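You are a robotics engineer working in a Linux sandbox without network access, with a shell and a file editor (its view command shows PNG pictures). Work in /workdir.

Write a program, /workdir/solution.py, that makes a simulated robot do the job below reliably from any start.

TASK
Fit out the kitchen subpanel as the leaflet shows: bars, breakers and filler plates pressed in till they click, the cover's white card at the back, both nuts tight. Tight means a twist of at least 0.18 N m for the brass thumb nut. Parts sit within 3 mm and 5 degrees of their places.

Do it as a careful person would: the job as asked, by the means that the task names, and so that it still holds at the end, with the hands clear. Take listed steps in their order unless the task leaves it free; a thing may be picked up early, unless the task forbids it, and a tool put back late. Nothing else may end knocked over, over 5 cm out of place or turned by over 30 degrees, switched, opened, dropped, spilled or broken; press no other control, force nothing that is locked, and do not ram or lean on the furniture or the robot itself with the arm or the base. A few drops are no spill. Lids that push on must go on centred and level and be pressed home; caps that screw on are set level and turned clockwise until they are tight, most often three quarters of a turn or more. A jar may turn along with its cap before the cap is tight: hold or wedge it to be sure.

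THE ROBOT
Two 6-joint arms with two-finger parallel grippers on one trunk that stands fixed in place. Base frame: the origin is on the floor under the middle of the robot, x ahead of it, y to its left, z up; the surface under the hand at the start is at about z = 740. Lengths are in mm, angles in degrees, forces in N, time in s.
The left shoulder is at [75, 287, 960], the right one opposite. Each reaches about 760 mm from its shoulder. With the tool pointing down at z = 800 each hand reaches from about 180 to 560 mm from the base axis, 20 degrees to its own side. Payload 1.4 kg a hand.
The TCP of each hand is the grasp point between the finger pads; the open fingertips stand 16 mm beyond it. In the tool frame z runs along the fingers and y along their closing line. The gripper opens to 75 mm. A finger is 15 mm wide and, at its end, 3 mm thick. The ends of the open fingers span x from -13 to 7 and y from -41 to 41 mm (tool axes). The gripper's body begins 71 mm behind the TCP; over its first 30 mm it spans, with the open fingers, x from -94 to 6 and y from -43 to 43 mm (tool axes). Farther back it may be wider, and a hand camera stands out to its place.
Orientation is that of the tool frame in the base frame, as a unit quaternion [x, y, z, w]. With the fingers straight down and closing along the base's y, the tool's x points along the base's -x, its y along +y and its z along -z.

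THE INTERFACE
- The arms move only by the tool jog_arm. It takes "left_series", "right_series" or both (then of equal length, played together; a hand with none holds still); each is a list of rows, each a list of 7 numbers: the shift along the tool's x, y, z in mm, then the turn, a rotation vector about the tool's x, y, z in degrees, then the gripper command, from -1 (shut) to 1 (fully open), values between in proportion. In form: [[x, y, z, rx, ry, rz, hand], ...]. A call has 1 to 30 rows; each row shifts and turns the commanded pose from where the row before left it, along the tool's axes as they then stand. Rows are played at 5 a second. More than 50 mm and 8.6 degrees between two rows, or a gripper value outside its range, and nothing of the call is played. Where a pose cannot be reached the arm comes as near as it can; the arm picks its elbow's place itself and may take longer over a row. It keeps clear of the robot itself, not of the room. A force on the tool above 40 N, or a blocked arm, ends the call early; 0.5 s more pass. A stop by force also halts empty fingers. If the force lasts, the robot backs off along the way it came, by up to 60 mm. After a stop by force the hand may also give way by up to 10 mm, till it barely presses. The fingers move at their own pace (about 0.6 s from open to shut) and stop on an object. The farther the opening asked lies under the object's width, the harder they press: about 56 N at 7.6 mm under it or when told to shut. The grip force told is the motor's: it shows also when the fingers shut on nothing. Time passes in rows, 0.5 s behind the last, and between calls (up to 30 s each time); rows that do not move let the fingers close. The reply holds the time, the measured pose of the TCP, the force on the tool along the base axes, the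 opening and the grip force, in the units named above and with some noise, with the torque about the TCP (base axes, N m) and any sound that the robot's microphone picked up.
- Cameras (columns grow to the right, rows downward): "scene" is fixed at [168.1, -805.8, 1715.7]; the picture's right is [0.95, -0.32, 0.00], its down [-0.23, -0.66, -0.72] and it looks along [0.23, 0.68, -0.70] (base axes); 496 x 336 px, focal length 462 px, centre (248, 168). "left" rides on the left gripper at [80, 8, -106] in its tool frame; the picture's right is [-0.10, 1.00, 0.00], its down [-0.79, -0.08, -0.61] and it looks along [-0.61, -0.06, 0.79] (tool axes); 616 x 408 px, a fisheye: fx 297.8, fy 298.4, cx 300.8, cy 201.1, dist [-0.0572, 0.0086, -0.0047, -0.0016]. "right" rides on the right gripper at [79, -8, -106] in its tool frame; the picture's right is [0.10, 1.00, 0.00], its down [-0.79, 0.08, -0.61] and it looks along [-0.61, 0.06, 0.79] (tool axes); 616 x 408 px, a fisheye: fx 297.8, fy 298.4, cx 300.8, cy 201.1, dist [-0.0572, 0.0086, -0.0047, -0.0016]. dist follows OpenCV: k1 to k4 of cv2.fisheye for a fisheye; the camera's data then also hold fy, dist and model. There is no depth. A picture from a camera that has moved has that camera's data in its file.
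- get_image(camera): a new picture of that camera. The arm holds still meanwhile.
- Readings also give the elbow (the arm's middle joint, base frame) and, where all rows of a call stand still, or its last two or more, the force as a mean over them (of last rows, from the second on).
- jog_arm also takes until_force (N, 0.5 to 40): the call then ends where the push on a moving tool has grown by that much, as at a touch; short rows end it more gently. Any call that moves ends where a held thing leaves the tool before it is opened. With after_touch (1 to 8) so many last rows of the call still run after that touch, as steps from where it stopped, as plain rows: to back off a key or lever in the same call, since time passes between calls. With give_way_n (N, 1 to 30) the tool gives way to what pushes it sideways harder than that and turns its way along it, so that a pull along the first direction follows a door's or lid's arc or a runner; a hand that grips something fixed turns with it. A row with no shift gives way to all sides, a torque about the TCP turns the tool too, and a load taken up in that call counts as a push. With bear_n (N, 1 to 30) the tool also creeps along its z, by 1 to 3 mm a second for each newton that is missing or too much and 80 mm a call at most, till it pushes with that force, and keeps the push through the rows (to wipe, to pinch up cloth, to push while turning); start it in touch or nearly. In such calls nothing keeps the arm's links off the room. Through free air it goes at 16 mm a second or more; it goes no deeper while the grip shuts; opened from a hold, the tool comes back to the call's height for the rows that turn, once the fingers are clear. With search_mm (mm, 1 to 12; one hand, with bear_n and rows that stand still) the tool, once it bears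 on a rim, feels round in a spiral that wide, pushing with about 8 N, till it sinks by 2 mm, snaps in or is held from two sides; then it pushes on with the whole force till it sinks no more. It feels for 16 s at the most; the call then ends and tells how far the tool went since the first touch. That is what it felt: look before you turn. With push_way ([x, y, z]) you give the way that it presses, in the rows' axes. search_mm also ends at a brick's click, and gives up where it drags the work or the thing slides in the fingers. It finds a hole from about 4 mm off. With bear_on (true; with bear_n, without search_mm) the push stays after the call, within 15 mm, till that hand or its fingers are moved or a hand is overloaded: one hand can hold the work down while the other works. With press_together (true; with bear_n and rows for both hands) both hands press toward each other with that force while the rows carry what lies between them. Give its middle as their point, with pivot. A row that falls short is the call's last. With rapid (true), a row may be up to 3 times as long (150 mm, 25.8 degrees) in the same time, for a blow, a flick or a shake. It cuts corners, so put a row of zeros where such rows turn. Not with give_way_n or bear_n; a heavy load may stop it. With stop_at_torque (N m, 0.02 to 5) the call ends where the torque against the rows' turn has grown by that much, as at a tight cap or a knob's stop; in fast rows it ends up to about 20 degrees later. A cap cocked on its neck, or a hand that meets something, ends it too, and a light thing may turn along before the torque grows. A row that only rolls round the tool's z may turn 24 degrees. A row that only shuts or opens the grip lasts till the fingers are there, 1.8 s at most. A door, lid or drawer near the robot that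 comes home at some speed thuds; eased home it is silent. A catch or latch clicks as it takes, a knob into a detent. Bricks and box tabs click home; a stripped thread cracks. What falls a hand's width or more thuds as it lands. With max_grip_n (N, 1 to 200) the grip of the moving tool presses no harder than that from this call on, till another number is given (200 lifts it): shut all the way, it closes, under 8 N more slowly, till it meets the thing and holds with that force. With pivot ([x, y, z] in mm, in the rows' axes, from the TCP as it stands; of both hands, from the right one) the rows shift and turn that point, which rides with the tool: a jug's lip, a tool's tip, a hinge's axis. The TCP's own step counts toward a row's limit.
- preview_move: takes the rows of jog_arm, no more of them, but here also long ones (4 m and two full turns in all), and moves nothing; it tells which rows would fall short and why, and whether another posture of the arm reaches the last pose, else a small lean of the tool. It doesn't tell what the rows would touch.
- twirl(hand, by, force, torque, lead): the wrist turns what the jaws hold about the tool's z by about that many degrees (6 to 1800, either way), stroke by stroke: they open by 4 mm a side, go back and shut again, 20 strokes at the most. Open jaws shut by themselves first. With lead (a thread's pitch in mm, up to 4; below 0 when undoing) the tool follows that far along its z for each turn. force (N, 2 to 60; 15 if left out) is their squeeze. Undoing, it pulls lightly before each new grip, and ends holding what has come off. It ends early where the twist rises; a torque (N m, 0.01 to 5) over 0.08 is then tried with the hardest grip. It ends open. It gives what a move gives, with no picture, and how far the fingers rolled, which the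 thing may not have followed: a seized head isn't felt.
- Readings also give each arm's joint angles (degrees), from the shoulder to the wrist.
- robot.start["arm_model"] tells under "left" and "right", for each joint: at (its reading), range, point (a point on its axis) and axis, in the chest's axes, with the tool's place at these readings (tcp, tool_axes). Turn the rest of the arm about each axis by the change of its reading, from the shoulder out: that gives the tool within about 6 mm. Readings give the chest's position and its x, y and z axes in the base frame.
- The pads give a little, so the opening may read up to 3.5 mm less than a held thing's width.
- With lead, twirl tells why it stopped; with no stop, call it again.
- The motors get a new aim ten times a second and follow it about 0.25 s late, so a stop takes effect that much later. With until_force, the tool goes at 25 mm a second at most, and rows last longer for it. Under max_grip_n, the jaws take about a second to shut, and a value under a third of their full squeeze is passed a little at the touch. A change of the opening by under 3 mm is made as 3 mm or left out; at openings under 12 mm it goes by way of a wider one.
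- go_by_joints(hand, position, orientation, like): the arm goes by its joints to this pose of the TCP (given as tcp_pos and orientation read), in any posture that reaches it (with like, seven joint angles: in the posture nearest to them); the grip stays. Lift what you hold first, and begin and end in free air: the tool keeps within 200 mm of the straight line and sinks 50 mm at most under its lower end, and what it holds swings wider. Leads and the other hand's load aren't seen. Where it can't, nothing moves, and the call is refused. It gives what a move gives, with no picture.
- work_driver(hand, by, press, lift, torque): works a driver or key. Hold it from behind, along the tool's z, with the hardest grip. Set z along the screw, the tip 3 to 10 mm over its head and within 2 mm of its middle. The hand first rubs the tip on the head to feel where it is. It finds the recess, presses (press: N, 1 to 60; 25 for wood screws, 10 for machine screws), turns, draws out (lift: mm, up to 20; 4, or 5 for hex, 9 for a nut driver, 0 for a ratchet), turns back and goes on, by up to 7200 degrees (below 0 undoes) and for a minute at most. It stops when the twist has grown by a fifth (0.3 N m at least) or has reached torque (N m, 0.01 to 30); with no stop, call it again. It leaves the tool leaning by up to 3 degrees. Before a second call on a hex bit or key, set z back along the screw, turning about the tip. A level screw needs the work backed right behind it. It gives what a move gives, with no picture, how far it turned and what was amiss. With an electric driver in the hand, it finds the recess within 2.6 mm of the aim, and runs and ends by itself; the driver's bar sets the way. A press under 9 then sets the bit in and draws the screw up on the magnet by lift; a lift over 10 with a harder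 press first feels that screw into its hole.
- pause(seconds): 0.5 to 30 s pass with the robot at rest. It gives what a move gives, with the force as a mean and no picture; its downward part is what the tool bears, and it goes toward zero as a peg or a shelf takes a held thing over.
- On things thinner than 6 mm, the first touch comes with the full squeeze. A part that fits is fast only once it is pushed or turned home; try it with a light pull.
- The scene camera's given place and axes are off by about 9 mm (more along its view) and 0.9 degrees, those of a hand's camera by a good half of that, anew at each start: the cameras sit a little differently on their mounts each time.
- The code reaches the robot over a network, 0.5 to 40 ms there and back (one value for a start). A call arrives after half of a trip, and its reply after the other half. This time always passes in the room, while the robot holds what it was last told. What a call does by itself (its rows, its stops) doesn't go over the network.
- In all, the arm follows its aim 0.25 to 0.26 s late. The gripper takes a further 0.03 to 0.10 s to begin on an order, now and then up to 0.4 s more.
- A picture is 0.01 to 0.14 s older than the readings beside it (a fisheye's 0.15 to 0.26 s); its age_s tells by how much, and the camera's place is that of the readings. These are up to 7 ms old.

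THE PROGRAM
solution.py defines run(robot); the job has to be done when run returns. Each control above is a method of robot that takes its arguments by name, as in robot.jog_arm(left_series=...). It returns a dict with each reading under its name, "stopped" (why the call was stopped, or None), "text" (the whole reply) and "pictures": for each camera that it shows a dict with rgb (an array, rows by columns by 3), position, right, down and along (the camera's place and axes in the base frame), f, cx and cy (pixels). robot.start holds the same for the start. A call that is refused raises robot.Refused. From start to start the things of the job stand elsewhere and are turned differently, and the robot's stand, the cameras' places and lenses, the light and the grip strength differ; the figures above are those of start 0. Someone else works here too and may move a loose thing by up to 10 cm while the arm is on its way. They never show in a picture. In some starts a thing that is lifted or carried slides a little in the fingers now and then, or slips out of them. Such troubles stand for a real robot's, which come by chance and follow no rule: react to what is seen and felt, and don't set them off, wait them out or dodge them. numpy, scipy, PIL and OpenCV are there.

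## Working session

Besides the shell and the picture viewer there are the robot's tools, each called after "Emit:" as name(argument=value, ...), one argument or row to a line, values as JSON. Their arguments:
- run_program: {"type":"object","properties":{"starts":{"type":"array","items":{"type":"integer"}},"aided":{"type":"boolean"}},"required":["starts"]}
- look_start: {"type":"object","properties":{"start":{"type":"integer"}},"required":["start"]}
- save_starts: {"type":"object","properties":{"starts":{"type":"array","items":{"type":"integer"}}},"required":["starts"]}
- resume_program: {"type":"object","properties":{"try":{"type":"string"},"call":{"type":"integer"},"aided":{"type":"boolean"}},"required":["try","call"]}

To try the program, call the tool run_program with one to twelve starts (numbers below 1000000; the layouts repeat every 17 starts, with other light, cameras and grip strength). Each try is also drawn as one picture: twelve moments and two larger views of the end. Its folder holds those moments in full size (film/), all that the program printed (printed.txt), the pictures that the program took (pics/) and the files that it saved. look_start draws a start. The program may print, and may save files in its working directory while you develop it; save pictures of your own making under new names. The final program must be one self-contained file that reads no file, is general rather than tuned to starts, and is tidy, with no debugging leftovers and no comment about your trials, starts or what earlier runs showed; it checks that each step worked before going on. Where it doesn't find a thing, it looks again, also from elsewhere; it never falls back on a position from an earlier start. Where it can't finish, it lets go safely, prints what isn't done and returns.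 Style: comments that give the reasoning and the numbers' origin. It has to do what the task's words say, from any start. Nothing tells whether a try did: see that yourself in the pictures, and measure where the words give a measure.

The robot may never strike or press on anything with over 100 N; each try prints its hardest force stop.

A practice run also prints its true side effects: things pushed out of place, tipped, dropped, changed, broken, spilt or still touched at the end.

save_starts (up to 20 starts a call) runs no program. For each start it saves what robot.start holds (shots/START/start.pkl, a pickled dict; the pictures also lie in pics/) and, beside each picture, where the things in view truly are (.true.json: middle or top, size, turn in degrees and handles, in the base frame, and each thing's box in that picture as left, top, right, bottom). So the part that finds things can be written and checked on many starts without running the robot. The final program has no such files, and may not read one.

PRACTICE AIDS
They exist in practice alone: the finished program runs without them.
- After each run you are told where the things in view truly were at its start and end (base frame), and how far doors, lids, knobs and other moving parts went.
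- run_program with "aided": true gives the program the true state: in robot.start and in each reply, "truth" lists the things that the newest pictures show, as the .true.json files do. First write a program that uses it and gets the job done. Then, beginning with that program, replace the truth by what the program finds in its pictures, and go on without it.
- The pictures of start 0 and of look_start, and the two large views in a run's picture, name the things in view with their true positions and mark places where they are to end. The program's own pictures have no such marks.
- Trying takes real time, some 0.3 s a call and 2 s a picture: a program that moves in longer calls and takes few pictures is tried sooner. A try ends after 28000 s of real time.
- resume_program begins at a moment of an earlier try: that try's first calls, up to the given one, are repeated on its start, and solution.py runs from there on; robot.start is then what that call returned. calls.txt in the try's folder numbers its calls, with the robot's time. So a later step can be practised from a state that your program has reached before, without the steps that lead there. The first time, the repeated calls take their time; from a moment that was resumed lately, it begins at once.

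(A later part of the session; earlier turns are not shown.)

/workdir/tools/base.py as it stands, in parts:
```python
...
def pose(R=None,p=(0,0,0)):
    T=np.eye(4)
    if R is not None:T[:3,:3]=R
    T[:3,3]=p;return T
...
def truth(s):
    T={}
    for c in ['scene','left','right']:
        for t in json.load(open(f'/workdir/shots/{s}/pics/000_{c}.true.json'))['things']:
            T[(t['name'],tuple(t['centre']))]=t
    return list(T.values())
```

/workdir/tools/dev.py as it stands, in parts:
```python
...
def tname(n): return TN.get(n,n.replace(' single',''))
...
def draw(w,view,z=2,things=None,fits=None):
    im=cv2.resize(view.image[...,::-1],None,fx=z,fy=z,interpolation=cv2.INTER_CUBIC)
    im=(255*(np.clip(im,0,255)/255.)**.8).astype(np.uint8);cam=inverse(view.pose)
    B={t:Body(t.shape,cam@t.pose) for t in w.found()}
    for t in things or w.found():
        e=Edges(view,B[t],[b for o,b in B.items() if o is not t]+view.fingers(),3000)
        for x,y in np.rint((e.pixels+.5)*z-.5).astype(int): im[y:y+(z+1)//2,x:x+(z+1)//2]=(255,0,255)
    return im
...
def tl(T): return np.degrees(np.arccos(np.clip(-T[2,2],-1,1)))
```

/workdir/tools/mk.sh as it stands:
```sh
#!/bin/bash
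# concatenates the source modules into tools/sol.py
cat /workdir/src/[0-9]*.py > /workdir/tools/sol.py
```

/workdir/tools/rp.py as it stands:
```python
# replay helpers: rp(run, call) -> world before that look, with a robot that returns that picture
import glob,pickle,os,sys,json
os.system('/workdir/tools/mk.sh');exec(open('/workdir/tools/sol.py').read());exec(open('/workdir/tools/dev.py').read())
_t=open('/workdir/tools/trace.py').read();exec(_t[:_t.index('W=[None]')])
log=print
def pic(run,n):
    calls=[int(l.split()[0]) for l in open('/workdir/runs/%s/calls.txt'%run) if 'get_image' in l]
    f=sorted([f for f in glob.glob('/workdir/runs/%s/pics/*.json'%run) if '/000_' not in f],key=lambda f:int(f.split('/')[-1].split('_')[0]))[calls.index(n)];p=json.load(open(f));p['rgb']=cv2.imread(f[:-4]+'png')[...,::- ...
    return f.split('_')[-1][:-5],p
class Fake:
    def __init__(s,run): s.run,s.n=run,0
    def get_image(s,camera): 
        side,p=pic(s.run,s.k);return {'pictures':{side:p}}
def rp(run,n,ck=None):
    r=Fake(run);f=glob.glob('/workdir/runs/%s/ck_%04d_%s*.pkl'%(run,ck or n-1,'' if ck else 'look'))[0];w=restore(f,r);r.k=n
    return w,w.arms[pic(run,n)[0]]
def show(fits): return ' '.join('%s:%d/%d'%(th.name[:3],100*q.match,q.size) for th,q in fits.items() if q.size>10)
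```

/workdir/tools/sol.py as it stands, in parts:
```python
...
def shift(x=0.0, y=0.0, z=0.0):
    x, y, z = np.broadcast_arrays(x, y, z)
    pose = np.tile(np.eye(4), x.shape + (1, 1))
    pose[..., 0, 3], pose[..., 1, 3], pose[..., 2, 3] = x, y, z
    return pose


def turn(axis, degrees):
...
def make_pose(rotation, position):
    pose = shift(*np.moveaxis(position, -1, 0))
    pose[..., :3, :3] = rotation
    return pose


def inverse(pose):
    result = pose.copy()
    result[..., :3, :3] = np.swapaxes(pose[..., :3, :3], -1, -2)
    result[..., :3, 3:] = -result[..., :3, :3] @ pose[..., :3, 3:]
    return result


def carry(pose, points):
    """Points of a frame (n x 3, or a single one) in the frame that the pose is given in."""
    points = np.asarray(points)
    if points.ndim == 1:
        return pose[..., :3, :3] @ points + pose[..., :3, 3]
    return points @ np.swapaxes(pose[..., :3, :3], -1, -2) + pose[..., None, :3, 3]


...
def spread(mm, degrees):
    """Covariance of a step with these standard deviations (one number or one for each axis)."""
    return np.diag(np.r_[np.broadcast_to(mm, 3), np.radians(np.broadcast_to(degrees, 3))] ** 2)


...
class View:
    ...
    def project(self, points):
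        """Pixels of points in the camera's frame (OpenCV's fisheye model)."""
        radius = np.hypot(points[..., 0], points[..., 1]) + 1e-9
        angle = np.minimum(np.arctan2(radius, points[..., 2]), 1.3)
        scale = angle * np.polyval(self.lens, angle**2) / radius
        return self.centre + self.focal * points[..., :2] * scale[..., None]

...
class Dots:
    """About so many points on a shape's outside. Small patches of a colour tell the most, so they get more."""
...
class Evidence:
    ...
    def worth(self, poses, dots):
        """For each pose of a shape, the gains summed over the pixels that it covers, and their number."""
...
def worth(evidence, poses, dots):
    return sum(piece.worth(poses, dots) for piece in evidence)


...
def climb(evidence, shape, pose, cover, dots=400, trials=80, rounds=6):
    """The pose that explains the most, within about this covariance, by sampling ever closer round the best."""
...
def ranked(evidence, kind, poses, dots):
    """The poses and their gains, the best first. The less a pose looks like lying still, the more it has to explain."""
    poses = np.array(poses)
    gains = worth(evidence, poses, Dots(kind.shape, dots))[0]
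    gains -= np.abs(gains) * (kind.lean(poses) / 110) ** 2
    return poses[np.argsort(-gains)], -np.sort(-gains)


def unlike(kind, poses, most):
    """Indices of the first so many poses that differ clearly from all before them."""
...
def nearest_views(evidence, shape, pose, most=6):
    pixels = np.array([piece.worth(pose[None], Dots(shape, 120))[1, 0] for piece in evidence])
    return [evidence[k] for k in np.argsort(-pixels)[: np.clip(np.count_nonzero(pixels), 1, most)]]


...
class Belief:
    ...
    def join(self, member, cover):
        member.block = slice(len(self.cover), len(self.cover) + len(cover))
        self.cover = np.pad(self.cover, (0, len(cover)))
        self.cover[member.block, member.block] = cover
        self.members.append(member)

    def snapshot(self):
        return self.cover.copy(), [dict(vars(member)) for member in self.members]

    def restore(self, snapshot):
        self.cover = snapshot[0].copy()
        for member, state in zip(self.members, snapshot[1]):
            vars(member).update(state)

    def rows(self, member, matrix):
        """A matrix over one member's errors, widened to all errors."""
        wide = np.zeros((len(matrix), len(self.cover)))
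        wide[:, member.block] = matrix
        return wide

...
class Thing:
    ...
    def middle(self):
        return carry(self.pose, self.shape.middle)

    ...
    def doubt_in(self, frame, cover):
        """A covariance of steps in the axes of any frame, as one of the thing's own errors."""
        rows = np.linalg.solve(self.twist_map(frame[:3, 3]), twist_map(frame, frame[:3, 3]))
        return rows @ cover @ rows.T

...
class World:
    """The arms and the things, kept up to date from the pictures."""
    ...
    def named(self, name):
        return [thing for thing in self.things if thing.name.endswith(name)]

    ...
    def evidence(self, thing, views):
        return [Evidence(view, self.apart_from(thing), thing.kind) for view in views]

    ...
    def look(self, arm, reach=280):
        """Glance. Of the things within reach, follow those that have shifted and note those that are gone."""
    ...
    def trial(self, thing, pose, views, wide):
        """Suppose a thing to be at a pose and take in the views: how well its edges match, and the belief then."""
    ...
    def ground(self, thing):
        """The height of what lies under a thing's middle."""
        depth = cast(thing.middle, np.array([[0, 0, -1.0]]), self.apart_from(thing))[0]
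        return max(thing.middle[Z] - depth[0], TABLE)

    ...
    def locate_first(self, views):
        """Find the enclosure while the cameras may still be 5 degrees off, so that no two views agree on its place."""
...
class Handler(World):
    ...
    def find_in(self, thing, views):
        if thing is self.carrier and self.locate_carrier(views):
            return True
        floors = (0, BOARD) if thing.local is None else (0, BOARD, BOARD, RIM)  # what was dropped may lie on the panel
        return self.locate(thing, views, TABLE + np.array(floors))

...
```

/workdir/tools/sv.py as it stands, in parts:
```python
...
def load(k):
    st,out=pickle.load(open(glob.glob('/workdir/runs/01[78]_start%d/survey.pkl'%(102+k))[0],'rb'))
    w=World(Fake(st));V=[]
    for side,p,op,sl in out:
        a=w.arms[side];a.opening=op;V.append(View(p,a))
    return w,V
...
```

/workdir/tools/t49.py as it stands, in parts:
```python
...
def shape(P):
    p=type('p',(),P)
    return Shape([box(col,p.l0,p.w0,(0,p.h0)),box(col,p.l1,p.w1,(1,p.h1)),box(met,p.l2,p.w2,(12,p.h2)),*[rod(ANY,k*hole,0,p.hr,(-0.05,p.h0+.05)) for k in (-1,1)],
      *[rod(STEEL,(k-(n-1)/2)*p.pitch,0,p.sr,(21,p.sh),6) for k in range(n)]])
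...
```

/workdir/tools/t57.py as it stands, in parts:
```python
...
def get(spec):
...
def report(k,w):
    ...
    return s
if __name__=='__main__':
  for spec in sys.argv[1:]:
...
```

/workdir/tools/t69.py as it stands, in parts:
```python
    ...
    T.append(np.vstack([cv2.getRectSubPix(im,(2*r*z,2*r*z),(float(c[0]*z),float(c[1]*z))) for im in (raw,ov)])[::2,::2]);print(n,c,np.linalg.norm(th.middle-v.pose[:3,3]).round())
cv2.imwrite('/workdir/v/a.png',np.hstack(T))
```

```bash
cd /workdir; cat src/60_arm.py
```

```text
# ---------------------------------------------------------------------------------------------
# The arms
# ---------------------------------------------------------------------------------------------

# The motors' readings miss the true joint angles by an offset, by play in the gears and by sag under
# gravity; the arm's base and the hand are a little off too. The sizes of these errors come from
# fitting this model to camera poses seen in pictures, which it then gives to 1 mm and 0.2 degrees.
OFFSETS, LOOSE, SAG, BASE, HAND = (slice(6 * k, 6 * k + 6) for k in range(5))
PLAY = np.array([0.08, 0.07, 0.12, 0.15, 0.15, 0.15])  # degrees
ARM_DOUBT = np.r_[[0.8, 1.0, 1.0, 2.5, 2.0, 3.5], PLAY, [0, 0.05, 0.15, 0.4, 0.4, 0],
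                  [9, 6, 7], np.radians([0.4, 1.0, 0]), [0.7, 0.7, 0.7], np.radians([0.3, 0.3, 0])]
USUAL_SAG = (0, 0, 0.1, 0.6, 0.6, 0)  # degrees for each N m
LINK_MASSES = (0.0, 1.2, 1.0, 0.35, 0.35, 0.7)  # kg, rough: they only scale the sag
LINK_MIDDLES = ((0, 0, 0), (0, 0, 132), (122, 0, 30), (0, 0, 0), (0, 0, 0), (-4, 0, -56))
STIFFNESS = np.array([80, 80, 80, 10, 10, 10])  # of the joints, N m to the radian, measured by pushing on the bench
FULL_GRIP, LIGHT_GRIP = 200, 20  # N; what slips from a hard grip is shot across the bench, so parts are carried lightly


class Setback(Exception):
    """A step did not go as planned. The part is then looked at, and planned for, anew."""


class Arm:
    """One arm: its errors as far as they are known, and its moves, given as true poses of the tool."""

    def __init__(self, robot, side, belief):
        self.robot, self.side, self.belief, self.base = robot, side, belief, arm_base(side)
        s = SIDES[side]  # the camera's place in the tool frame, from the robot's description
        axes = [[-0.0975 * s, -0.787, -0.6093], [0.9952, -0.0777 * s, -0.0592 * s], [-0.0008 * s, -0.612, 0.7908]]
        self.mount = self.given_mount = make_pose(Rotation.from_matrix(axes).as_matrix(), (79.6, 7.9 * s, -105.7))
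        self.bench_colour, self.pictures_taken = BENCH_COLOUR.copy(), 0
        self.held, self.taken_at, self.grip, self.clicked = None, None, 1.0, False
        self.errors, self.angles = np.zeros(len(ARM_DOUBT)), None
        self.errors[SAG] = USUAL_SAG
        belief.join(self, np.diag(ARM_DOUBT**2))
        self.take_reading(robot.start)
        self.aim = self.read  # where the last row was meant to end

    # ----- where it truly is

    def torques(self, frames):
        """Gravity's torque on each joint, N m."""
        points = np.array([carry(frame, middle) for frame, middle in zip(frames, LINK_MIDDLES)])
        weights = np.outer(LINK_MASSES, (0, 0, -9.81e-3))
        return np.array([np.cross(points[k:] - frame[:3, 3], weights[k:]).sum(0) @ frame[:3, axis]
                         for k, (frame, axis) in enumerate(zip(frames, JOINT_AXES))])

    def true_pose(self, read):
        angles, errors = joint_angles(self.base, read), self.errors
        sag = errors[SAG] * self.torques(joint_frames(self.base, angles))
        angles = angles + errors[OFFSETS] + errors[LOOSE] + sag
        return tool_pose(self.base @ nudge(errors[BASE]), angles) @ nudge(errors[HAND])

    @property
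    def pose(self):
        if self.known_pose is None:
            self.known_pose = self.true_pose(self.read)
        return self.known_pose

    def correct(self, step):
        self.errors = self.errors + step
        self.known_pose = None

    def twist_rows(self, about):
        frames = joint_frames(self.base, self.angles + self.errors[OFFSETS])
        joints = np.radians([twist_map(frame, about)[:, 3 + axis] for frame, axis in zip(frames, JOINT_AXES)]).T
        return self.belief.rows(self, np.hstack([
            joints, joints, joints * self.torques(frames), twist_map(self.base, about), twist_map(self.pose, about)]))

    def take_reading(self, reply):
        self.opening = reply[self.side + "_grip_width"]
        axes = Rotation.from_quat(reply[self.side + "_orientation"]).as_matrix()
        self.stand_at(make_pose(axes, reply[self.side + "_tcp_pos"]))

    def stand_at(self, read):
        """The play of each joint that has moved is drawn anew, and the model drifts a little."""
        angles = joint_angles(self.base, read)
        moved = np.abs(angles - (angles if self.angles is None else self.angles))
        keep, noise = np.ones(len(self.errors)), np.zeros(len(self.errors))
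        keep[LOOSE] = np.exp(-moved / 2)
        noise[LOOSE], noise[OFFSETS] = PLAY**2 * (1 - keep[LOOSE] ** 2), 0.005**2 * moved
        self.belief.redefine(self, self.belief.rows(self, np.diag(keep)), np.diag(noise))
        self.errors, self.read, self.angles, self.known_pose = self.errors * keep, read, angles, None

    def doubt_more(self):
        self.belief.loosen(self, np.diag(np.isin(np.arange(len(self.errors)), np.r_[LOOSE]) * 0.5**2))

    def recall(self, read):
        """Think the arm back to an earlier reading, or forward to the present one."""
        if gap(self.read, read)[0] > 0.5:
            self.stand_at(read)

    def reading_for(self, pose):
        """What the motors have to read for the tool to be truly at this pose."""
        read = within_reach(self.base, pose @ inverse(self.pose) @ self.read)
        for _ in range(3):
            read = within_reach(self.base, read @ inverse(self.true_pose(read)) @ pose)
        return read

    def motor_angles(self, poses, longest=np.inf):
        """The same as joint angles, roughly (to half a degree) but for many poses at once."""
        return joint_angles(self.base @ nudge(self.errors[BASE]), poses, longest) - self.errors[OFFSETS]

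    def rough_poses(self, angles):
        """The inverse of motor_angles."""
        return tool_pose(self.base @ nudge(self.errors[BASE]), angles + self.errors[OFFSETS])

    def drawn_in(self, pose):
        """The pose, brought so near that the elbow is bent by 25 degrees: a straighter one crawls and sways."""
        return self.rough_poses(self.motor_angles(pose, 504))

    # ----- its camera

    def learn_bench_colour(self, features):
        """The bench fills much of every picture: follow the commonest colour near the last estimate."""
        colour = self.bench_colour
        for _ in range(4):
            bench = features[(np.abs(features - colour) < (0.06, 0.06, 1.0)).all(1)]
            if len(bench) < 1500:
                return
            colour = np.append(np.median(bench[:, :2], 0), np.percentile(bench[:, 2], 60))
        self.pictures_taken += 1
        self.bench_colour += (colour - self.bench_colour) / min(self.pictures_taken, 8)

    def picture(self):
        return View(self.robot.get_image(camera=self.side)["pictures"][self.side], self)

    def find_mount(self, views):
        """The camera sits some 4 mm and 0.3 degrees off its given place; the fingers' outline tells how."""
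        half = views[0].opening / 2
        shape = Shape([(stuff, corners + (0, sign * half, 0))
                       for sign in (-1, 1) for stuff, corners in finger_solids(sign)], 1.5)
        rows = np.linalg.inv(twist_map(shift(*shape.middle), self.mount[:3, 3]))
        cover = rows @ spread(3.7, 0.3) @ rows.T

        def outline(edges):
            points = shape.points[edges.samples]
            return (edges.materials == ANY).any(0) & (points[:, Z] > np.where(points[:, X] > 0, -42, -29))

        body = Body(shape, inverse(self.given_mount))
        best = max((Fit(view, body, [], cover, outline) for view in views), key=lambda fit: fit.match * fit.size)
        body.pose = body.pose @ nudge(best.step, shape.middle)
        fits = [Fit(view, body, [], cover / 100, outline) for view in views]
        stiffness = np.linalg.inv(cover)
        step = np.linalg.solve(stiffness + sum(fit.information for fit in fits),
                               sum(fit.pull for fit in fits) - stiffness @ best.step)
        self.mount = inverse(body.pose @ nudge(step, shape.middle))

    # ----- its moves

    def play(self, path, start=None, may_stop=False, **options):
        """Play poses, as the motors read them, one to a row if the row's limits allow. Tells whether all were played.

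        Rows are steps of the command. Counted from the present reading, they make up for the arm's lag as well.
        """
        path = [self.read if start is None else start, *path]
        path[1:] = [pose for a, b in zip(path, path[1:]) for pose in between(a, b, 48, 8.4)]
        steps = [step_of(inverse(a) @ b) for a, b in zip(path, path[1:])]
        rows = [[*step[:3].tolist(), *np.degrees(step[3:]).tolist(), self.grip] for step in steps]
        for first in range(0, len(rows), 30):
            try:
                reply = self.robot.jog_arm(**{self.side + "_series": rows[first:first + 30]}, **options)
            except self.robot.Refused as refusal:
                raise Setback(f"a move was refused: {refusal}") from None
            self.take_reading(reply)
            self.aim = self.read if reply["stopped"] else path[min(first + 30, len(rows))]
            for sound in re.findall(r"\b(?:snap|pop)\b", reply["text"]):  # a part clicks in, or is pulled out
                self.clicked = sound == "snap"
            if self.held and "left the tool" in (reply["stopped"] or ""):
                self.wait(6)  # the fingers then shut, unless they catch it again
            if self.held and self.opening < 4:
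                raise Setback(f"the {self.held.name} slipped out of the fingers")
            if reply["stopped"] and not may_stop:
                raise Setback(reply["stopped"])
            if reply["stopped"]:
                return False
        return True

    def wait(self, rows, **options):
        return self.play([self.aim] * rows, self.aim, True, **options)

    def follow(self, poses, mm=25.0, **options):
        """Move the tool through these true poses, straight from one to the next."""
        path = [self.reading_for(pose) for a, b in zip([self.pose, *poses], poses) for pose in between(a, b, mm, 7.6)]
        return self.play(path + 2 * path[-1:], **options)  # still rows, since pictures are a quarter second old

    def line(self, pose, mm=25.0):
        self.follow([pose], mm)

    def home_in(self, pose, tolerance, tries=3):
        """The soft joints leave the tool up to 5 mm off; each further move takes out most of what is left."""
        for _ in range(tries):
            if np.less(gap(self.pose, pose), (tolerance, 1.5)).all():
                break
            self.line(pose)
        return gap(self.pose, pose)[0]

    def swing_angles(self, poses, mm):
        """Joint angles, row by row, that turn evenly from pose to pose, which stays within reach all the way."""
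        rows = [self.angles]
        for pose in poses:
            start, end = rows[-1], joint_angles(self.base, self.reading_for(pose))
            tools = tool_pose(self.base, np.linspace(start, end, 21))
            largest = np.max([gap(a, b) for a, b in zip(tools, tools[1:])], 0)
            rows += list(np.linspace(start, end, int(20 * max(largest / (mm, mm / 5.6))) + 2)[1:])
        return np.array(rows)

    def set_opening(self, opening, squeeze=FULL_GRIP, wait=True):
        self.grip = float(np.clip(opening / 37.5 - 1, -1, 1))
        # A jolt as the fingers meet or leave a part may stop them once.
        if wait and not any(self.wait(1, max_grip_n=squeeze) for _ in range(2)):
            raise Setback("the fingers are stopped by force")

    def ease(self):
        """Bring the command back to where the tool has got to, so that it bears on nothing."""
        self.play([self.read] * 2, self.aim, True)

    def press(self, force, rock):
        """Push the held part, or else the fingertips, straight down with that force, rocking by so many degrees.

        The joints are springs. Each is aimed past its place by the torque that the push asks of it, which
        leaves no force to the side; a command that simply lay deeper would shove the enclosure about.
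        """
        frames = joint_frames(self.base, self.angles)
        about = carry(self.read, carry(self.held.local, self.held.shape.middle) if self.held else (0, 0, FINGER_TIP))
        levers = np.array([twist_map(frame, about)[Z, 3 + axis] for frame, axis in zip(frames, JOINT_AXES)]) / 1000
        shares = np.r_[np.linspace(0.3, 1, 8), np.ones(12 if rock else 3), 0.7, 0.4, 0.15, 0, 0]
        angles = self.angles - np.degrees(np.outer(shares, force * levers / STIFFNESS))
        axes = turn(Z, 45 * np.arange(len(shares)))[:, :3, X] * np.radians(rock) * (shares[:, None] == 1)
        path = nudge(np.c_[0 * axes, axes], about) @ tool_pose(self.base, np.clip(angles, JOINT_LOW, JOINT_HIGH))
        self.play(list(path), self.aim, True, max_grip_n=FULL_GRIP)

    def outline(self):
        """Points on the hand and its load, in the tool's frame."""
        openings = np.array([[self.opening, 37.5 * (self.grip + 1)]])  # as it is, and as it has been told to become
        points = [skin(PALM, 500), finger_points(np.eye(4)[None], openings)[0]]
        return np.vstack(points + [carry(self.held.local, skin(self.held.shape))] if self.held else points)
```

```bash
cd /workdir/tools; cat > t70.py <<'E'
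# list near looks at untouched nuts
exec(open('rp.py').read())
from base import truth
out=[]
for run in sorted(glob.glob('/workdir/runs/03[023]*')):
    name=run.split('/')[-1];k=int(name.split('start')[1])%17;tr=[t for t in truth(k) if tname(t['name'])=='nut']
    touched=set();rows=[]
    calls={int(l.split()[0]) for l in open(run+'/calls.txt') if 'get_image' in l}
    sides={}
    fs=sorted([f for f in glob.glob(run+'/pics/*.json') if '/000_' not in f],key=lambda f:int(f.split('/')[-1].split('_')[0]))
    for n,f in zip(sorted(calls),fs): sides[n]=f.split('_')[-1][:-5]
    for f in sorted(glob.glob(run+'/ck_*_look.pkl')):
        n=int(f.split('ck_')[1][:4])+1
        if n not in sides: continue
        try: w=restore(f,Fake(name))
        except Exception as e: print(name,e);break
        arm=w.arms[sides[n]]
        for i,th in enumerate(w.named('nut')):
            if th.parent is not None: touched.add(i)
            if i in touched or th.local is None: continue
            t=min(tr,key=lambda t:np.linalg.norm(t['centre']-th.middle))
            p=carry(inverse(arm.pose@arm.mount),th.middle);d=np.linalg.norm(p)
            if d<300 and p[2]/d>0.6 and abs(p[1]/p[2])<0.75 and p[1]/p[2]<0.25 and not arm.held:
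                rows.append((name,n,i,int(d),round(t['tilt']),round(180-tl(th.pose)),int(np.linalg.norm(t['centre']-th.middle))))
        if len(touched)==2: break
    print(name,k,[r[1:] for r in rows][-7:],flush=True);out+=rows
pickle.dump(out,open('/workdir/v/nutlooks.pkl','wb'));print(len(out))
E
time python3 t70.py
```

```text
030_start17 0 [(553, 0, 263, 0, 3, 12), (555, 0, 196, 0, 3, 12), (562, 0, 285, 0, 3, 12), (566, 0, 168, 0, 2, 12), (695, 0, 217, 0, 2, 13), (697, 0, 164, 0, 0, 13), (699, 0, 161, 0, 0, 13)]
030_start20 3 [(346, 0, 264, 0, 2, 10), (353, 0, 277, 0, 2, 10), (355, 0, 264, 0, 1, 10), (626, 1, 250, 53, 54, 10), (628, 1, 165, 53, 53, 10), (775, 0, 230, 0, 2, 10), (777, 0, 166, 0, 0, 10)]
030_start23 6 [(304, 0, 265, 0, 1, 9), (360, 1, 191, 90, 91, 10), (362, 1, 159, 90, 90, 10), (364, 1, 156, 90, 91, 11), (546, 0, 247, 0, 1, 9), (548, 0, 181, 0, 0, 9), (550, 0, 175, 0, 0, 9)]
030_start25 8 [(538, 0, 292, 0, 2, 10), (619, 1, 281, 0, 2, 10), (622, 1, 191, 0, 1, 10), (624, 1, 146, 0, 0, 10), (626, 1, 147, 0, 0, 10), (766, 0, 229, 0, 2, 10), (768, 0, 160, 0, 0, 11)]
030_start30 13 [(1485, 0, 249, 0, 1, 26), (1581, 0, 275, 0, 1, 26), (1583, 0, 252, 0, 1, 26), (1589, 0, 275, 0, 1, 26), (1591, 0, 249, 0, 1, 26), (1777, 0, 277, 0, 1, 26), (1779, 0, 250, 0, 1, 26)]
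030_start31 14 [(109, 0, 223, 0, 1, 7), (111, 0, 200, 0, 2, 7), (311, 0, 269, 0, 3, 7), (313, 0, 255, 0, 2, 7), (543, 1, 153, 0, 0, 7), (674, 0, 252, 0, 2, 7), (676, 0, 174, 0, 0, 7)]
032_start51 0 [(707, 0, 206, 0, 3, 9), (709, 0, 152, 0, 0, 9), (712, 0, 294, 0, 0, 9), (714, 0, 292, 0, 0, 9), (716, 0, 288, 0, 0, 9), (718, 0, 207, 0, 0, 92), (720, 0, 153, 0, 0, 92)]
032_start53 2 [(210, 0, 262, 0, 2, 11), (234, 1, 255, 0, 2, 10), (236, 1, 234, 0, 2, 10), (356, 1, 242, 0, 2, 9), (358, 1, 171, 0, 0, 9), (447, 0, 237, 0, 3, 11), (449, 0, 172, 0, 0, 10)]
032_start54 3 [(301, 0, 283, 0, 2, 10), (303, 0, 268, 0, 2, 10), (547, 1, 251, 53, 54, 10), (549, 1, 171, 53, 53, 10), (551, 1, 162, 53, 53, 10), (701, 0, 236, 0, 2, 9), (703, 0, 163, 0, 0, 9)]
032_start56 5 [(405, 0, 289, 0, 2, 11), (426, 1, 233, 0, 3, 11), (428, 1, 214, 0, 2, 10), (482, 1, 248, 0, 2, 11), (484, 1, 161, 0, 0, 10), (579, 0, 234, 0, 2, 11), (581, 0, 164, 0, 0, 11)]
032_start58 7 [(430, 0, 294, 0, 3, 1), (497, 0, 247, 0, 2, 1), (499, 0, 246, 0, 2, 1), (604, 1, 240, 90, 90, 4), (606, 1, 166, 90, 90, 3), (737, 0, 220, 0, 3, 2), (739, 0, 157, 0, 0, 2)]
032_start59 8 [(410, 1, 280, 0, 2, 11), (412, 1, 266, 0, 2, 11), (528, 1, 190, 0, 3, 11), (530, 1, 147, 0, 0, 11), (623, 0, 225, 0, 3, 12), (625, 0, 157, 0, 0, 13), (627, 0, 154, 0, 0, 12)]
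032_start61 10 [(220, 0, 291, 0, 2, 10), (244, 0, 279, 0, 2, 10), (246, 0, 262, 0, 2, 10), (277, 0, 284, 0, 2, 10), (337, 0, 277, 0, 1, 10), (339, 0, 263, 0, 1, 10), (341, 0, 260, 0, 1, 10)]
032_start62 11 [(395, 0, 267, 0, 2, 4), (397, 0, 252, 0, 1, 4), (462, 1, 216, 0, 2, 5), (464, 0, 279, 0, 1, 4), (464, 1, 159, 0, 0, 5), (577, 0, 205, 0, 2, 4), (579, 0, 150, 0, 0, 4)]
032_start63 12 [(238, 1, 235, 0, 1, 7), (266, 0, 290, 0, 1, 8), (374, 1, 219, 0, 2, 7), (376, 0, 280, 0, 2, 8), (376, 1, 159, 0, 0, 7), (485, 0, 194, 0, 2, 7), (487, 0, 153, 0, 0, 8)]
032_start64 13 [(522, 0, 273, 0, 2, 13), (524, 0, 261, 0, 2, 13), (574, 0, 260, 0, 2, 13), (576, 0, 243, 0, 2, 13), (784, 0, 213, 0, 2, 13), (786, 0, 152, 0, 0, 14), (788, 0, 150, 0, 0, 13)]
033_start69 1 [(438, 1, 241, 0, 1, 16), (529, 1, 246, 0, 1, 16), (532, 1, 215, 0, 1, 16), (534, 1, 160, 0, 0, 16), (867, 0, 216, 0, 5, 14), (869, 0, 157, 0, 0, 15), (871, 0, 156, 0, 0, 15)]
033_start72 4 [(568, 0, 259, 0, 1, 14), (664, 0, 295, 0, 1, 14), (666, 0, 282, 0, 1, 14), (873, 1, 152, 0, 84, 14), (885, 1, 299, 0, 90, 16), (889, 0, 232, 0, 2, 15), (891, 0, 167, 0, 0, 15)]
033_start74 6 [(664, 0, 294, 0, 0, 13), (666, 0, 293, 0, 0, 14), (676, 0, 297, 0, 0, 13), (678, 0, 292, 0, 0, 13), (680, 0, 295, 0, 0, 13), (690, 0, 235, 0, 0, 13), (692, 0, 164, 0, 0, 13)]
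033_start76 8 [(445, 0, 276, 0, 4, 14), (445, 1, 279, 0, 3, 14), (606, 1, 191, 0, 3, 13), (608, 1, 147, 0, 0, 13), (610, 1, 147, 0, 0, 14), (821, 0, 229, 0, 4, 14), (823, 0, 166, 0, 0, 15)]
033_start77 9 [(524, 1, 277, 0, 1, 2), (526, 0, 278, 0, 0, 2), (526, 1, 207, 0, 1, 2), (528, 0, 243, 0, 0, 2), (528, 1, 157, 0, 0, 2), (631, 0, 231, 0, 1, 1), (633, 0, 163, 0, 0, 1)]
033_start78 10 [(248, 0, 273, 0, 1, 5), (250, 0, 260, 0, 1, 5), (252, 0, 258, 0, 1, 5), (314, 0, 298, 0, 1, 5), (332, 0, 299, 0, 1, 5), (360, 0, 275, 0, 1, 5), (362, 0, 260, 0, 1, 5)]
033_start81 13 [(424, 0, 279, 0, 5, 14), (426, 0, 263, 0, 5, 14), (479, 0, 269, 0, 5, 14), (481, 0, 250, 0, 5, 14), (665, 0, 205, 0, 5, 14), (667, 0, 146, 0, 0, 14), (669, 0, 145, 0, 1, 14)]
033_start82 14 [(99, 0, 207, 0, 1, 5), (285, 0, 280, 0, 1, 5), (287, 0, 268, 0, 2, 5), (489, 1, 214, 0, 3, 3), (491, 1, 162, 0, 0, 2), (623, 0, 203, 0, 1, 4), (625, 0, 150, 0, 0, 5)]
033_start83 15 [(212, 0, 297, 0, 1, 9), (237, 0, 286, 0, 1, 9), (239, 0, 272, 0, 1, 9), (395, 1, 260, 0, 1, 7), (397, 1, 177, 0, 0, 7), (492, 0, 216, 0, 1, 9), (494, 0, 154, 0, 0, 8)]
033_start84 16 [(415, 0, 271, 0, 2, 10), (417, 0, 257, 0, 2, 10), (526, 1, 204, 0, 3, 11), (528, 0, 274, 0, 3, 10), (528, 1, 159, 0, 0, 10), (625, 0, 224, 0, 2, 10), (627, 0, 171, 0, 0, 9)]
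537
real	0m8.844s
user	0m5.354s
sys	0m1.558s
```

```bash
cd /workdir/tools; cat > t71.py <<'E'
exec(open('rp.py').read())
L=pickle.load(open('/workdir/v/nutlooks.pkl','rb'))
L=[r for r in L if r[6]<20]
sel=[r for r in L if r[4]>0]+[r for r in L if r[4]==0 and r[3]<255][::6]+[('033_start72',871,1,200,0,84,14),('033_start72',873,1,152,0,84,14)]
sel=sel[int(sys.argv[1])::2]
for name,n,i,d,tt,bt,_ in sel:
    w,arm=rp(name,n);w.look(arm);th=w.named('nut')[i];kind=th.kind;v=w.view
    ev=w.evidence(th,[v]);floor=w.ground(th);res={}
    t0=time.process_time()
    for rest,tilt in zip(kind.rests,(0,53,90,180)):
        c=shift(*-carry(rest,th.shape.middle)[:2])@rest
        P=shift(*th.middle[:2],floor)@turn(Z,np.arange(0,360,30) if tilt in(53,90) else [0])@c
        best=(0,0,0)
        for p in P:
            cov=spread(1,1)+np.diag([0]*6)
            th0=th.local;th.local=p;cov=th.doubt_in(shift(*th.middle),spread([3,3,.5],[1,1,10]));th.local=th0
            t=w.trial(th,p,[v],cov)
            if t.match>best[0]:
                s=w.belief.snapshot();w.belief.restore(t.belief);q=th.pose;w.belief.restore(s)
                best=(t.match,t.size,worth(ev,q[None],Dots(kind.shape,1200))[0][0])
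        res[tilt]=best
    g=max(r[2] for r in res.values());o=max(r[0] for k,r in res.items() if k!=tt)
    print(name,n,d,'true',tt,'bel',bt,' '.join('%d:%.2f/%d/%.2f'%(k,r[0],r[1],r[2]/g) for k,r in res.items()),'margin %.2f'%(res[tt][0]-o),'%.1fs'%(time.process_time()-t0),flush=True)
E
(python3 t71.py 0 > /tmp/a0 2>&1 &) ; time python3 t71.py 1 > /tmp/a1 2>&1; sleep 5; cat /tmp/a0 /tmp/a1 | sort -k5,5n -k3,3n
```

```text
                                                                              ~~~~^~
                                      ~~~~~~~~^^^^^^^^^^^^^^^^^^^^^^^^^^^^^^^^^^^^^^^^^^^^^^^^^^^^^^^^^^^^^^^
    print(name,n,d,'true',tt,'bel',bt,' '.join('%d:%.2f/%d/%.2f'%(k,r[0],r[1],r[2]/g) for k,r in res.items()),'margin %.2f'%(res[tt][0]-o),'%.1fs'%(time.process_time()-t0),flush=True)
    print(name,n,d,'true',tt,'bel',bt,' '.join('%d:%.2f/%d/%.2f'%(k,r[0],r[1],r[2]/g) for k,r in res.items()),'margin %.2f'%(res[tt][0]-o),'%.1fs'%(time.process_time()-t0),flush=True)
  File "/workdir/tools/t71.py", line 23, in <genexpr>
  File "/workdir/tools/t71.py", line 23, in <module>
Traceback (most recent call last):
ZeroDivisionError: division by zero
032_start54 551 162 true 53 bel 53 0:0.30/31/0.95 53:0.42/45/1.00 90:0.27/40/0.83 180:0.19/34/0.86 margin 0.12 0.6s
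030_start20 628 165 true 53 bel 53 0:0.28/29/0.92 53:0.43/45/1.00 90:0.29/37/0.79 180:0.24/36/0.84 margin 0.14 0.7s
032_start54 549 171 true 53 bel 53 0:0.22/28/0.93 53:0.39/44/1.00 90:0.24/32/0.74 180:0.18/34/0.87 margin 0.15 0.7s
030_start20 34 195 true 53 bel 53 0:0.24/35/0.74 53:0.53/41/1.00 90:0.39/43/0.95 180:0.27/37/0.61 margin 0.14 0.9s
032_start54 36 241 true 53 bel 53 0:0.30/28/0.93 53:0.39/23/1.00 90:0.34/27/0.90 180:0.19/24/0.57 margin 0.05 0.6s
032_start54 34 244 true 53 bel 53 0:0.31/32/0.85 53:0.42/29/1.00 90:0.39/33/0.92 180:0.28/34/0.71 margin 0.03 0.6s
030_start20 626 250 true 53 bel 54 0:0.28/25/0.94 53:0.46/44/1.00 90:0.33/37/0.82 180:0.23/29/0.91 margin 0.13 0.6s
030_start20 32 251 true 53 bel 53 0:0.25/34/0.72 53:0.56/43/1.00 90:0.48/37/1.00 180:0.26/39/0.82 margin 0.08 0.8s
032_start54 547 251 true 53 bel 54 0:0.21/24/0.94 53:0.39/40/1.00 90:0.29/35/0.81 180:0.22/30/0.87 margin 0.10 0.6s
032_start54 32 277 true 53 bel 53 0:0.38/39/0.84 53:0.45/34/1.00 90:0.35/33/0.77 180:0.29/38/0.75 margin 0.07 0.7s
032_start54 81 289 true 53 bel 53 0:0.34/23/0.74 53:0.43/24/1.00 90:0.40/35/0.99 180:0.20/21/0.51 margin 0.03 0.4s
030_start20 89 294 true 53 bel 53 0:0.33/24/0.75 53:0.49/28/1.00 90:0.39/34/0.98 180:0.24/23/0.64 margin 0.10 0.5s
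030_start23 88 89 true 90 bel 90 0:0.17/49/0.92 53:0.29/40/0.98 90:0.36/39/1.00 180:0.12/53/0.75 margin 0.06 0.9s
030_start23 86 90 true 90 bel 90 0:0.17/48/0.93 53:0.32/42/1.00 90:0.35/39/1.00 180:0.13/52/0.77 margin 0.02 0.8s
030_start23 364 156 true 90 bel 91 0:0.22/39/0.64 53:0.38/40/0.96 90:0.40/44/1.00 180:0.13/38/0.31 margin 0.02 0.8s
030_start23 362 159 true 90 bel 90 0:0.25/44/0.88 53:0.40/41/1.00 90:0.40/39/0.98 180:0.15/44/0.65 margin 0.00 0.7s
030_start23 360 191 true 90 bel 91 0:0.28/37/0.95 53:0.37/30/0.96 90:0.42/29/1.00 180:0.27/39/0.96 margin 0.06 0.6s
032_start58 128 192 true 90 bel 91 0:0.28/41/0.85 53:0.30/37/0.81 90:0.45/47/1.00 180:0.29/48/0.88 margin 0.15 0.7s
032_start58 35 209 true 90 bel 90 0:0.31/11/0.58 53:0.37/16/1.00 90:0.38/23/0.89 180:0.23/11/0.43 margin 0.01 0.6s
032_start58 215 268 true 90 bel 90 0:0.26/44/0.81 53:0.32/31/0.81 90:0.43/39/1.00 180:0.23/47/0.61 margin 0.10 0.7s
030_start23 34 269 true 90 bel 90 0:0.39/43/0.89 53:0.44/44/1.00 90:0.42/49/1.00 180:0.26/44/0.73 margin -0.02 0.6s
030_start23 81 269 true 90 bel 90 0:0.21/36/0.82 53:0.29/51/0.92 90:0.38/38/1.00 180:0.22/44/0.65 margin 0.08 0.6s
032_start58 124 269 true 90 bel 91 0:0.27/39/0.62 53:0.33/39/0.64 90:0.42/45/1.00 180:0.26/44/0.78 margin 0.10 0.6s
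real	0m20.819s
user	0m20.465s
sys	0m0.189s
```

```bash
cd /workdir/tools; cat > t72.py <<'E'
exec(open('rp.py').read())
T=[]
for name,n,i in (('030_start23',362,1),('030_start23',86,1),('030_start23',34,1),('032_start54',549,1),('032_start54',34,1),('032_start58',606,1),('033_start72',873,1)):
    w,arm=rp(name,n);w.look(arm);th=w.named('nut')[i];kind=th.kind;v=w.view;floor=w.ground(th)
    c=v.project(carry(inverse(v.pose),th.middle));d=np.linalg.norm(th.middle-v.pose[:3,3]);r=int(22*300/d);z=6
    crop=lambda im:cv2.resize(cv2.getRectSubPix(im,(2*r*z,2*r*z),(float(c[0]*z),float(c[1]*z))),(240,240),interpolation=cv2.INTER_AREA)
    col=[crop(cv2.resize(pic(name,n)[1]['rgb'][...,::-1],None,fx=z,fy=z,interpolation=cv2.INTER_CUBIC))]
    for rest,tilt in zip(kind.rests,(0,53,90)):
        P=shift(*th.middle[:2],floor)@turn(Z,np.arange(0,360,30) if tilt in(53,90) else [0])@shift(*-carry(rest,th.shape.middle)[:2])@rest
        tr=[]
        for p in P:
            th0=th.local;th.local=p;cov=th.doubt_in(shift(*th.middle),spread([3,3,.5],[1,1,10]));th.local=th0
            tr.append(w.trial(th,p,[v],cov))
        t=max(tr,key=lambda t:t.match);s=w.belief.snapshot();w.belief.restore(t.belief);im=crop(draw(w,v,z,[th]));w.belief.restore(s)
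        cv2.putText(im,'%d %.2f'%(tilt,t.match*(t.size+20)/(t.size+.01)),(4,16),0,.55,(0,0,255),1);col.append(im)
    T.append(np.vstack(col))
cv2.imwrite('/workdir/v/a.png',np.hstack(T))
E
python3 t72.py
```

```text
(no output)
```

View /workdir/v/a.png

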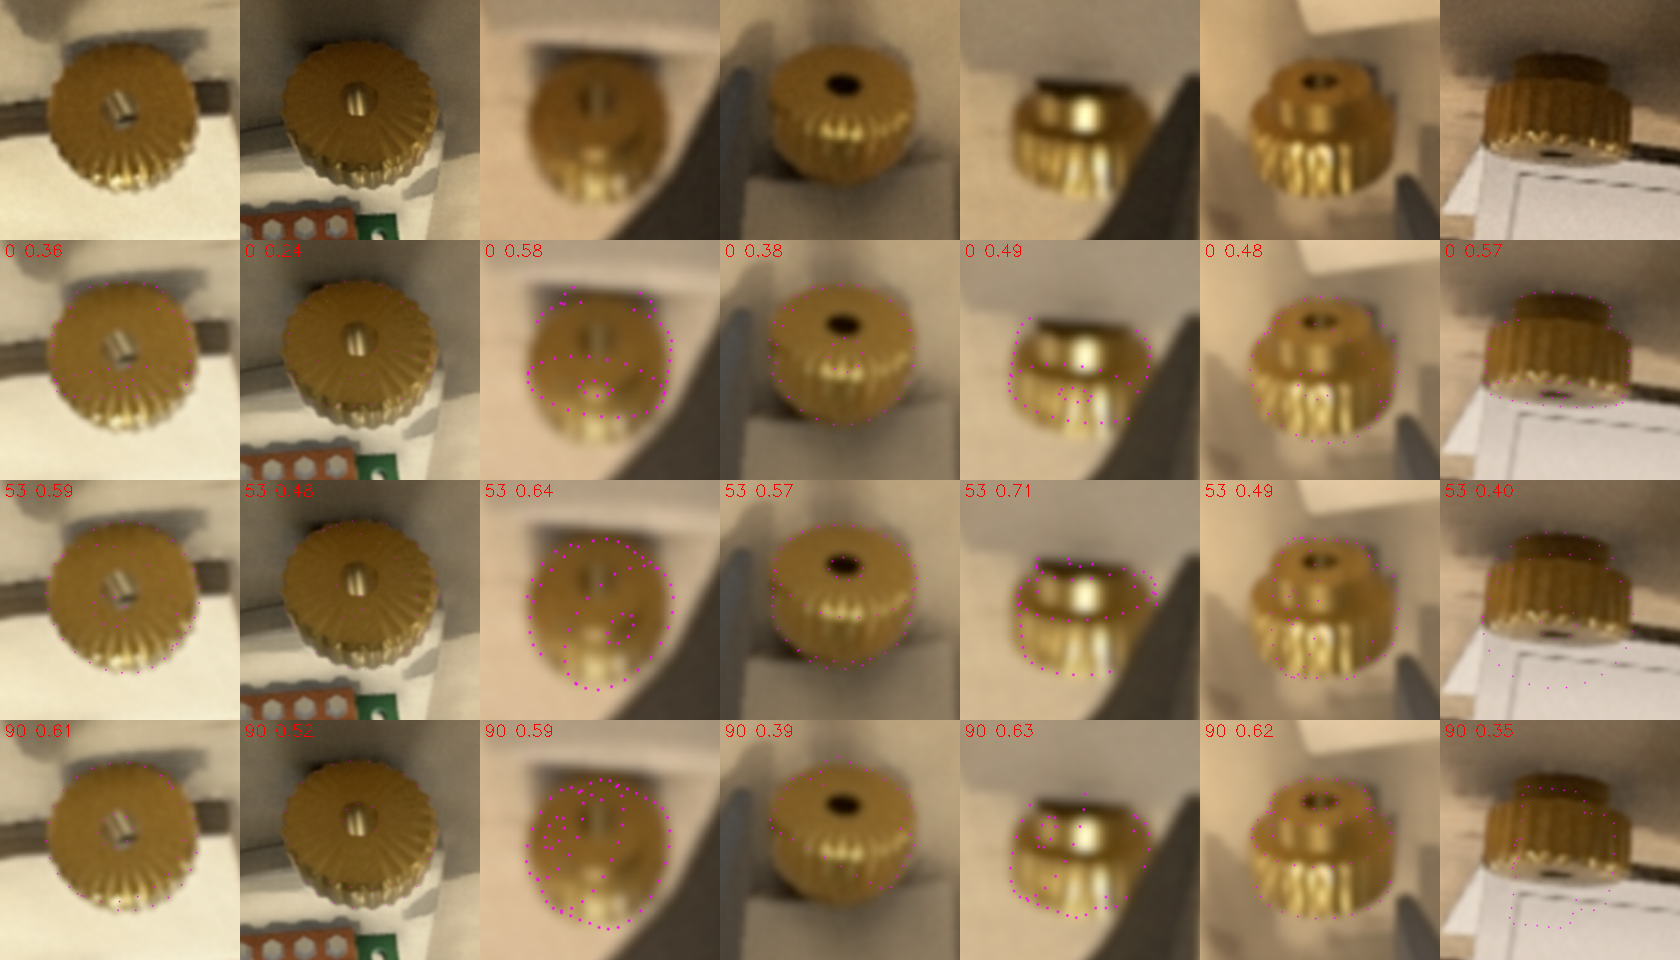

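```bash
cd /workdir/tools; cat > t73.py <<'E'
exec(open('t57.py').read().split("if __name__")[0])
def resting(evidence, kind, pose):
    shape, found = kind.shape, []
    near = nearest_views(evidence, shape, pose)
    for rest in kind.rests:
        poses = shift(*carry(pose, shape.middle)) @ turn(Z, np.arange(0, 360, 20)) @ make_pose(rest[:3, :3], (0, 0, 0)) @ shift(*-shape.middle)
        poses = ranked(near, kind, poses, 400)[0]
        for p in poses[unlike(kind, poses, 2)]:
            rows = np.kron(np.eye(2), p[:3, :3].T)
            found.append(climb(near, shape, p, rows @ spread(2, [0.5, 0.5, 12]) @ rows.T))
    return list(zip(*ranked(evidence, kind, found, 1200)))
_ch=World.choose
EV=[None]
_ev=World.evidence
def ev(self,thing,views):
    EV[0]=_ev(self,thing,views);return EV[0]
World.evidence=ev
def choose(self,thing,options,views,wide):
    if thing.name=='nut':
        t0=time.process_time();more=resting(EV[0],thing.kind,options[0][0]);t1=time.process_time()-t0
        most=max(g for _,g in options+more);s=''
        for k,(p,g) in enumerate(options+more):
            t=self.trial(thing,p,views,wide);s+=' %s%.0f:g%.2f/m%.2f'%('| ' if k==len(options) else '',180-tl(p),g/most,t.match)
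        tr=min([t for t in truth(K[0]) if tname(t['name'])=='nut'],key=lambda t:np.linalg.norm(t['centre']-options[0][0][:3,3]))
        print('  L%d true%.0f'%(K[0],tr['tilt']),s,'%.1fs'%t1,flush=True)
        options=options+more
    return _ch(self,thing,options,views,wide)
World.choose=choose
K=[0]
for spec in sys.argv[1:]:
    k,w,V=get(spec);K[0]=k;w.locate_first(V)
    for th in w.things:
        if th in w.lost: w.find_in(th,V)
    print(spec,report(k,w),flush=True)
E
(python3 t73.py 2 11 3 6 7 > /tmp/a0 2>&1 &) ; time python3 t73.py 033_start72 033_start74 032_start54 032_start58 033_start69 > /tmp/a1 2>&1; sleep 15; cat /tmp/a0 /tmp/a1
```

```text
Still running in the background as job /tmp/bash_jobs.1000/a45f7e3ed8e0 (pid 14703).
```

```bash
cat /tmp/a0 /tmp/a1; ps aux | grep t73 | head
```

```text
  L2 true0  82:g1.00/m0.59 103:g0.97/m0.56 176:g0.97/m0.58 38:g0.97/m0.59 52:g0.96/m0.59 | 0:g0.99/m0.66 90:g0.99/m0.59 180:g0.98/m0.58 53:g0.98/m0.59 53:g0.97/m0.59 90:g0.94/m0.59 0.6s
  L2 true0  10:g1.00/m0.69 88:g0.97/m0.60 88:g0.96/m0.62 55:g0.95/m0.62 161:g0.93/m0.61 | 0:g0.99/m0.70 90:g0.97/m0.62 180:g0.96/m0.63 90:g0.95/m0.61 53:g0.94/m0.62 53:g0.93/m0.65 0.6s
2  | cover [9. 2. 0.] tilt 0/0
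  L11 true0  95:g1.00/m0.65 82:g0.98/m0.67 58:g0.98/m0.66 52:g0.98/m0.64 48:g0.98/m0.67 | 0:g1.00/m0.73 90:g0.99/m0.66 53:g0.98/m0.65 179:g0.98/m0.66 53:g0.97/m0.67 90:g0.96/m0.65 0.6s
  L11 true0  9:g1.00/m0.70 82:g0.97/m0.61 173:g0.96/m0.63 62:g0.96/m0.61 78:g0.94/m0.64 | 0:g1.00/m0.69 90:g0.98/m0.62 53:g0.97/m0.61 180:g0.96/m0.64 53:g0.96/m0.64 90:g0.95/m0.62 0.6s
11  | enclosure [-9.  1. -2.] tilt 0/0 | cover [-15.   2.   0.] tilt 0/0 | ground bar [ 5.  6. -1.] tilt 89/90
  L3 true0  7:g1.00/m0.71 94:g0.98/m0.62 46:g0.97/m0.63 96:g0.95/m0.63 106:g0.94/m0.59 | 0:g0.99/m0.70 53:g0.99/m0.56 90:g0.98/m0.60 53:g0.96/m0.61 180:g0.96/m0.65 90:g0.96/m0.60 0.6s
  L3 true53  59:g1.00/m0.66 73:g0.89/m0.55 95:g0.88/m0.50 | 53:g0.98/m0.66 53:g0.98/m0.65 90:g0.90/m0.52 90:g0.87/m0.52 180:g0.79/m0.54 0:g0.79/m0.51 0.6s
3 
  L6 true0  9:g1.00/m0.72 85:g0.98/m0.65 36:g0.96/m0.68 109:g0.93/m0.63 93:g0.90/m0.62 | 0:g0.99/m0.71 179:g0.97/m0.62 90:g0.96/m0.63 53:g0.95/m0.63 90:g0.94/m0.64 53:g0.93/m0.62 0.6s
  L6 true90  92:g1.00/m0.66 53:g0.89/m0.52 86:g0.89/m0.55 | 90:g0.99/m0.65 90:g0.98/m0.66 53:g0.88/m0.50 53:g0.88/m0.53 180:g0.76/m0.48 0:g0.74/m0.51 0.6s
6 
  L4 true0  84:g0.97/m0.66 13:g0.97/m0.71 85:g0.97/m0.63 92:g0.96/m0.64 45:g0.96/m0.63 | 0:g1.00/m0.69 53:g0.98/m0.62 90:g0.98/m0.66 53:g0.97/m0.61 90:g0.96/m0.65 180:g0.95/m0.61 0.6s
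  L4 true0  4:g1.00/m0.71 57:g0.97/m0.63 92:g0.94/m0.62 107:g0.94/m0.60 48:g0.94/m0.64 | 0:g0.99/m0.69 90:g0.96/m0.60 53:g0.96/m0.60 180:g0.96/m0.63 90:g0.95/m0.62 53:g0.94/m0.63 0.7s
033_start72 
  L6 true0  87:g1.00/m0.60 4:g0.97/m0.67 85:g0.95/m0.56 174:g0.94/m0.58 46:g0.94/m0.60 | 90:g1.00/m0.60 90:g0.99/m0.61 0:g0.98/m0.66 53:g0.95/m0.58 53:g0.95/m0.60 180:g0.94/m0.59 0.6s
  L6 true90  92:g0.99/m0.73 63:g0.90/m0.55 87:g0.89/m0.57 93:g0.87/m0.52 95:g0.87/m0.54 | 90:g1.00/m0.72 90:g1.00/m0.72 53:g0.89/m0.58 53:g0.85/m0.58 180:g0.85/m0.55 0:g0.85/m0.51 0.6s
033_start74 
  L3 true0  12:g1.00/m0.70 90:g0.96/m0.61 57:g0.94/m0.60 98:g0.94/m0.60 94:g0.92/m0.55 | 0:g0.98/m0.70 90:g0.96/m0.59 180:g0.93/m0.62 90:g0.93/m0.59 53:g0.92/m0.58 53:g0.89/m0.55 0.6s
  L3 true53  56:g1.00/m0.64 95:g0.91/m0.53 | 53:g0.98/m0.61 53:g0.98/m0.61 90:g0.91/m0.52 90:g0.88/m0.48 180:g0.82/m0.52 0:g0.80/m0.48 0.6s
032_start54 
  L7 true0  12:g0.99/m0.71 92:g0.98/m0.61 95:g0.97/m0.60 50:g0.96/m0.62 33:g0.94/m0.67 | 0:g1.00/m0.72 90:g0.98/m0.61 53:g0.97/m0.64 180:g0.97/m0.65 90:g0.95/m0.60 53:g0.94/m0.61 0.6s
  L7 true90  93:g1.00/m0.59 86:g0.90/m0.56 57:g0.90/m0.51 | 90:g0.97/m0.61 90:g0.97/m0.61 53:g0.89/m0.52 0:g0.84/m0.48 53:g0.82/m0.51 179:g0.81/m0.53 0.6s
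032_start58 
agent    14735  0.0  0.0   4320  2640 ?        S    02:11   0:00 grep t73
```

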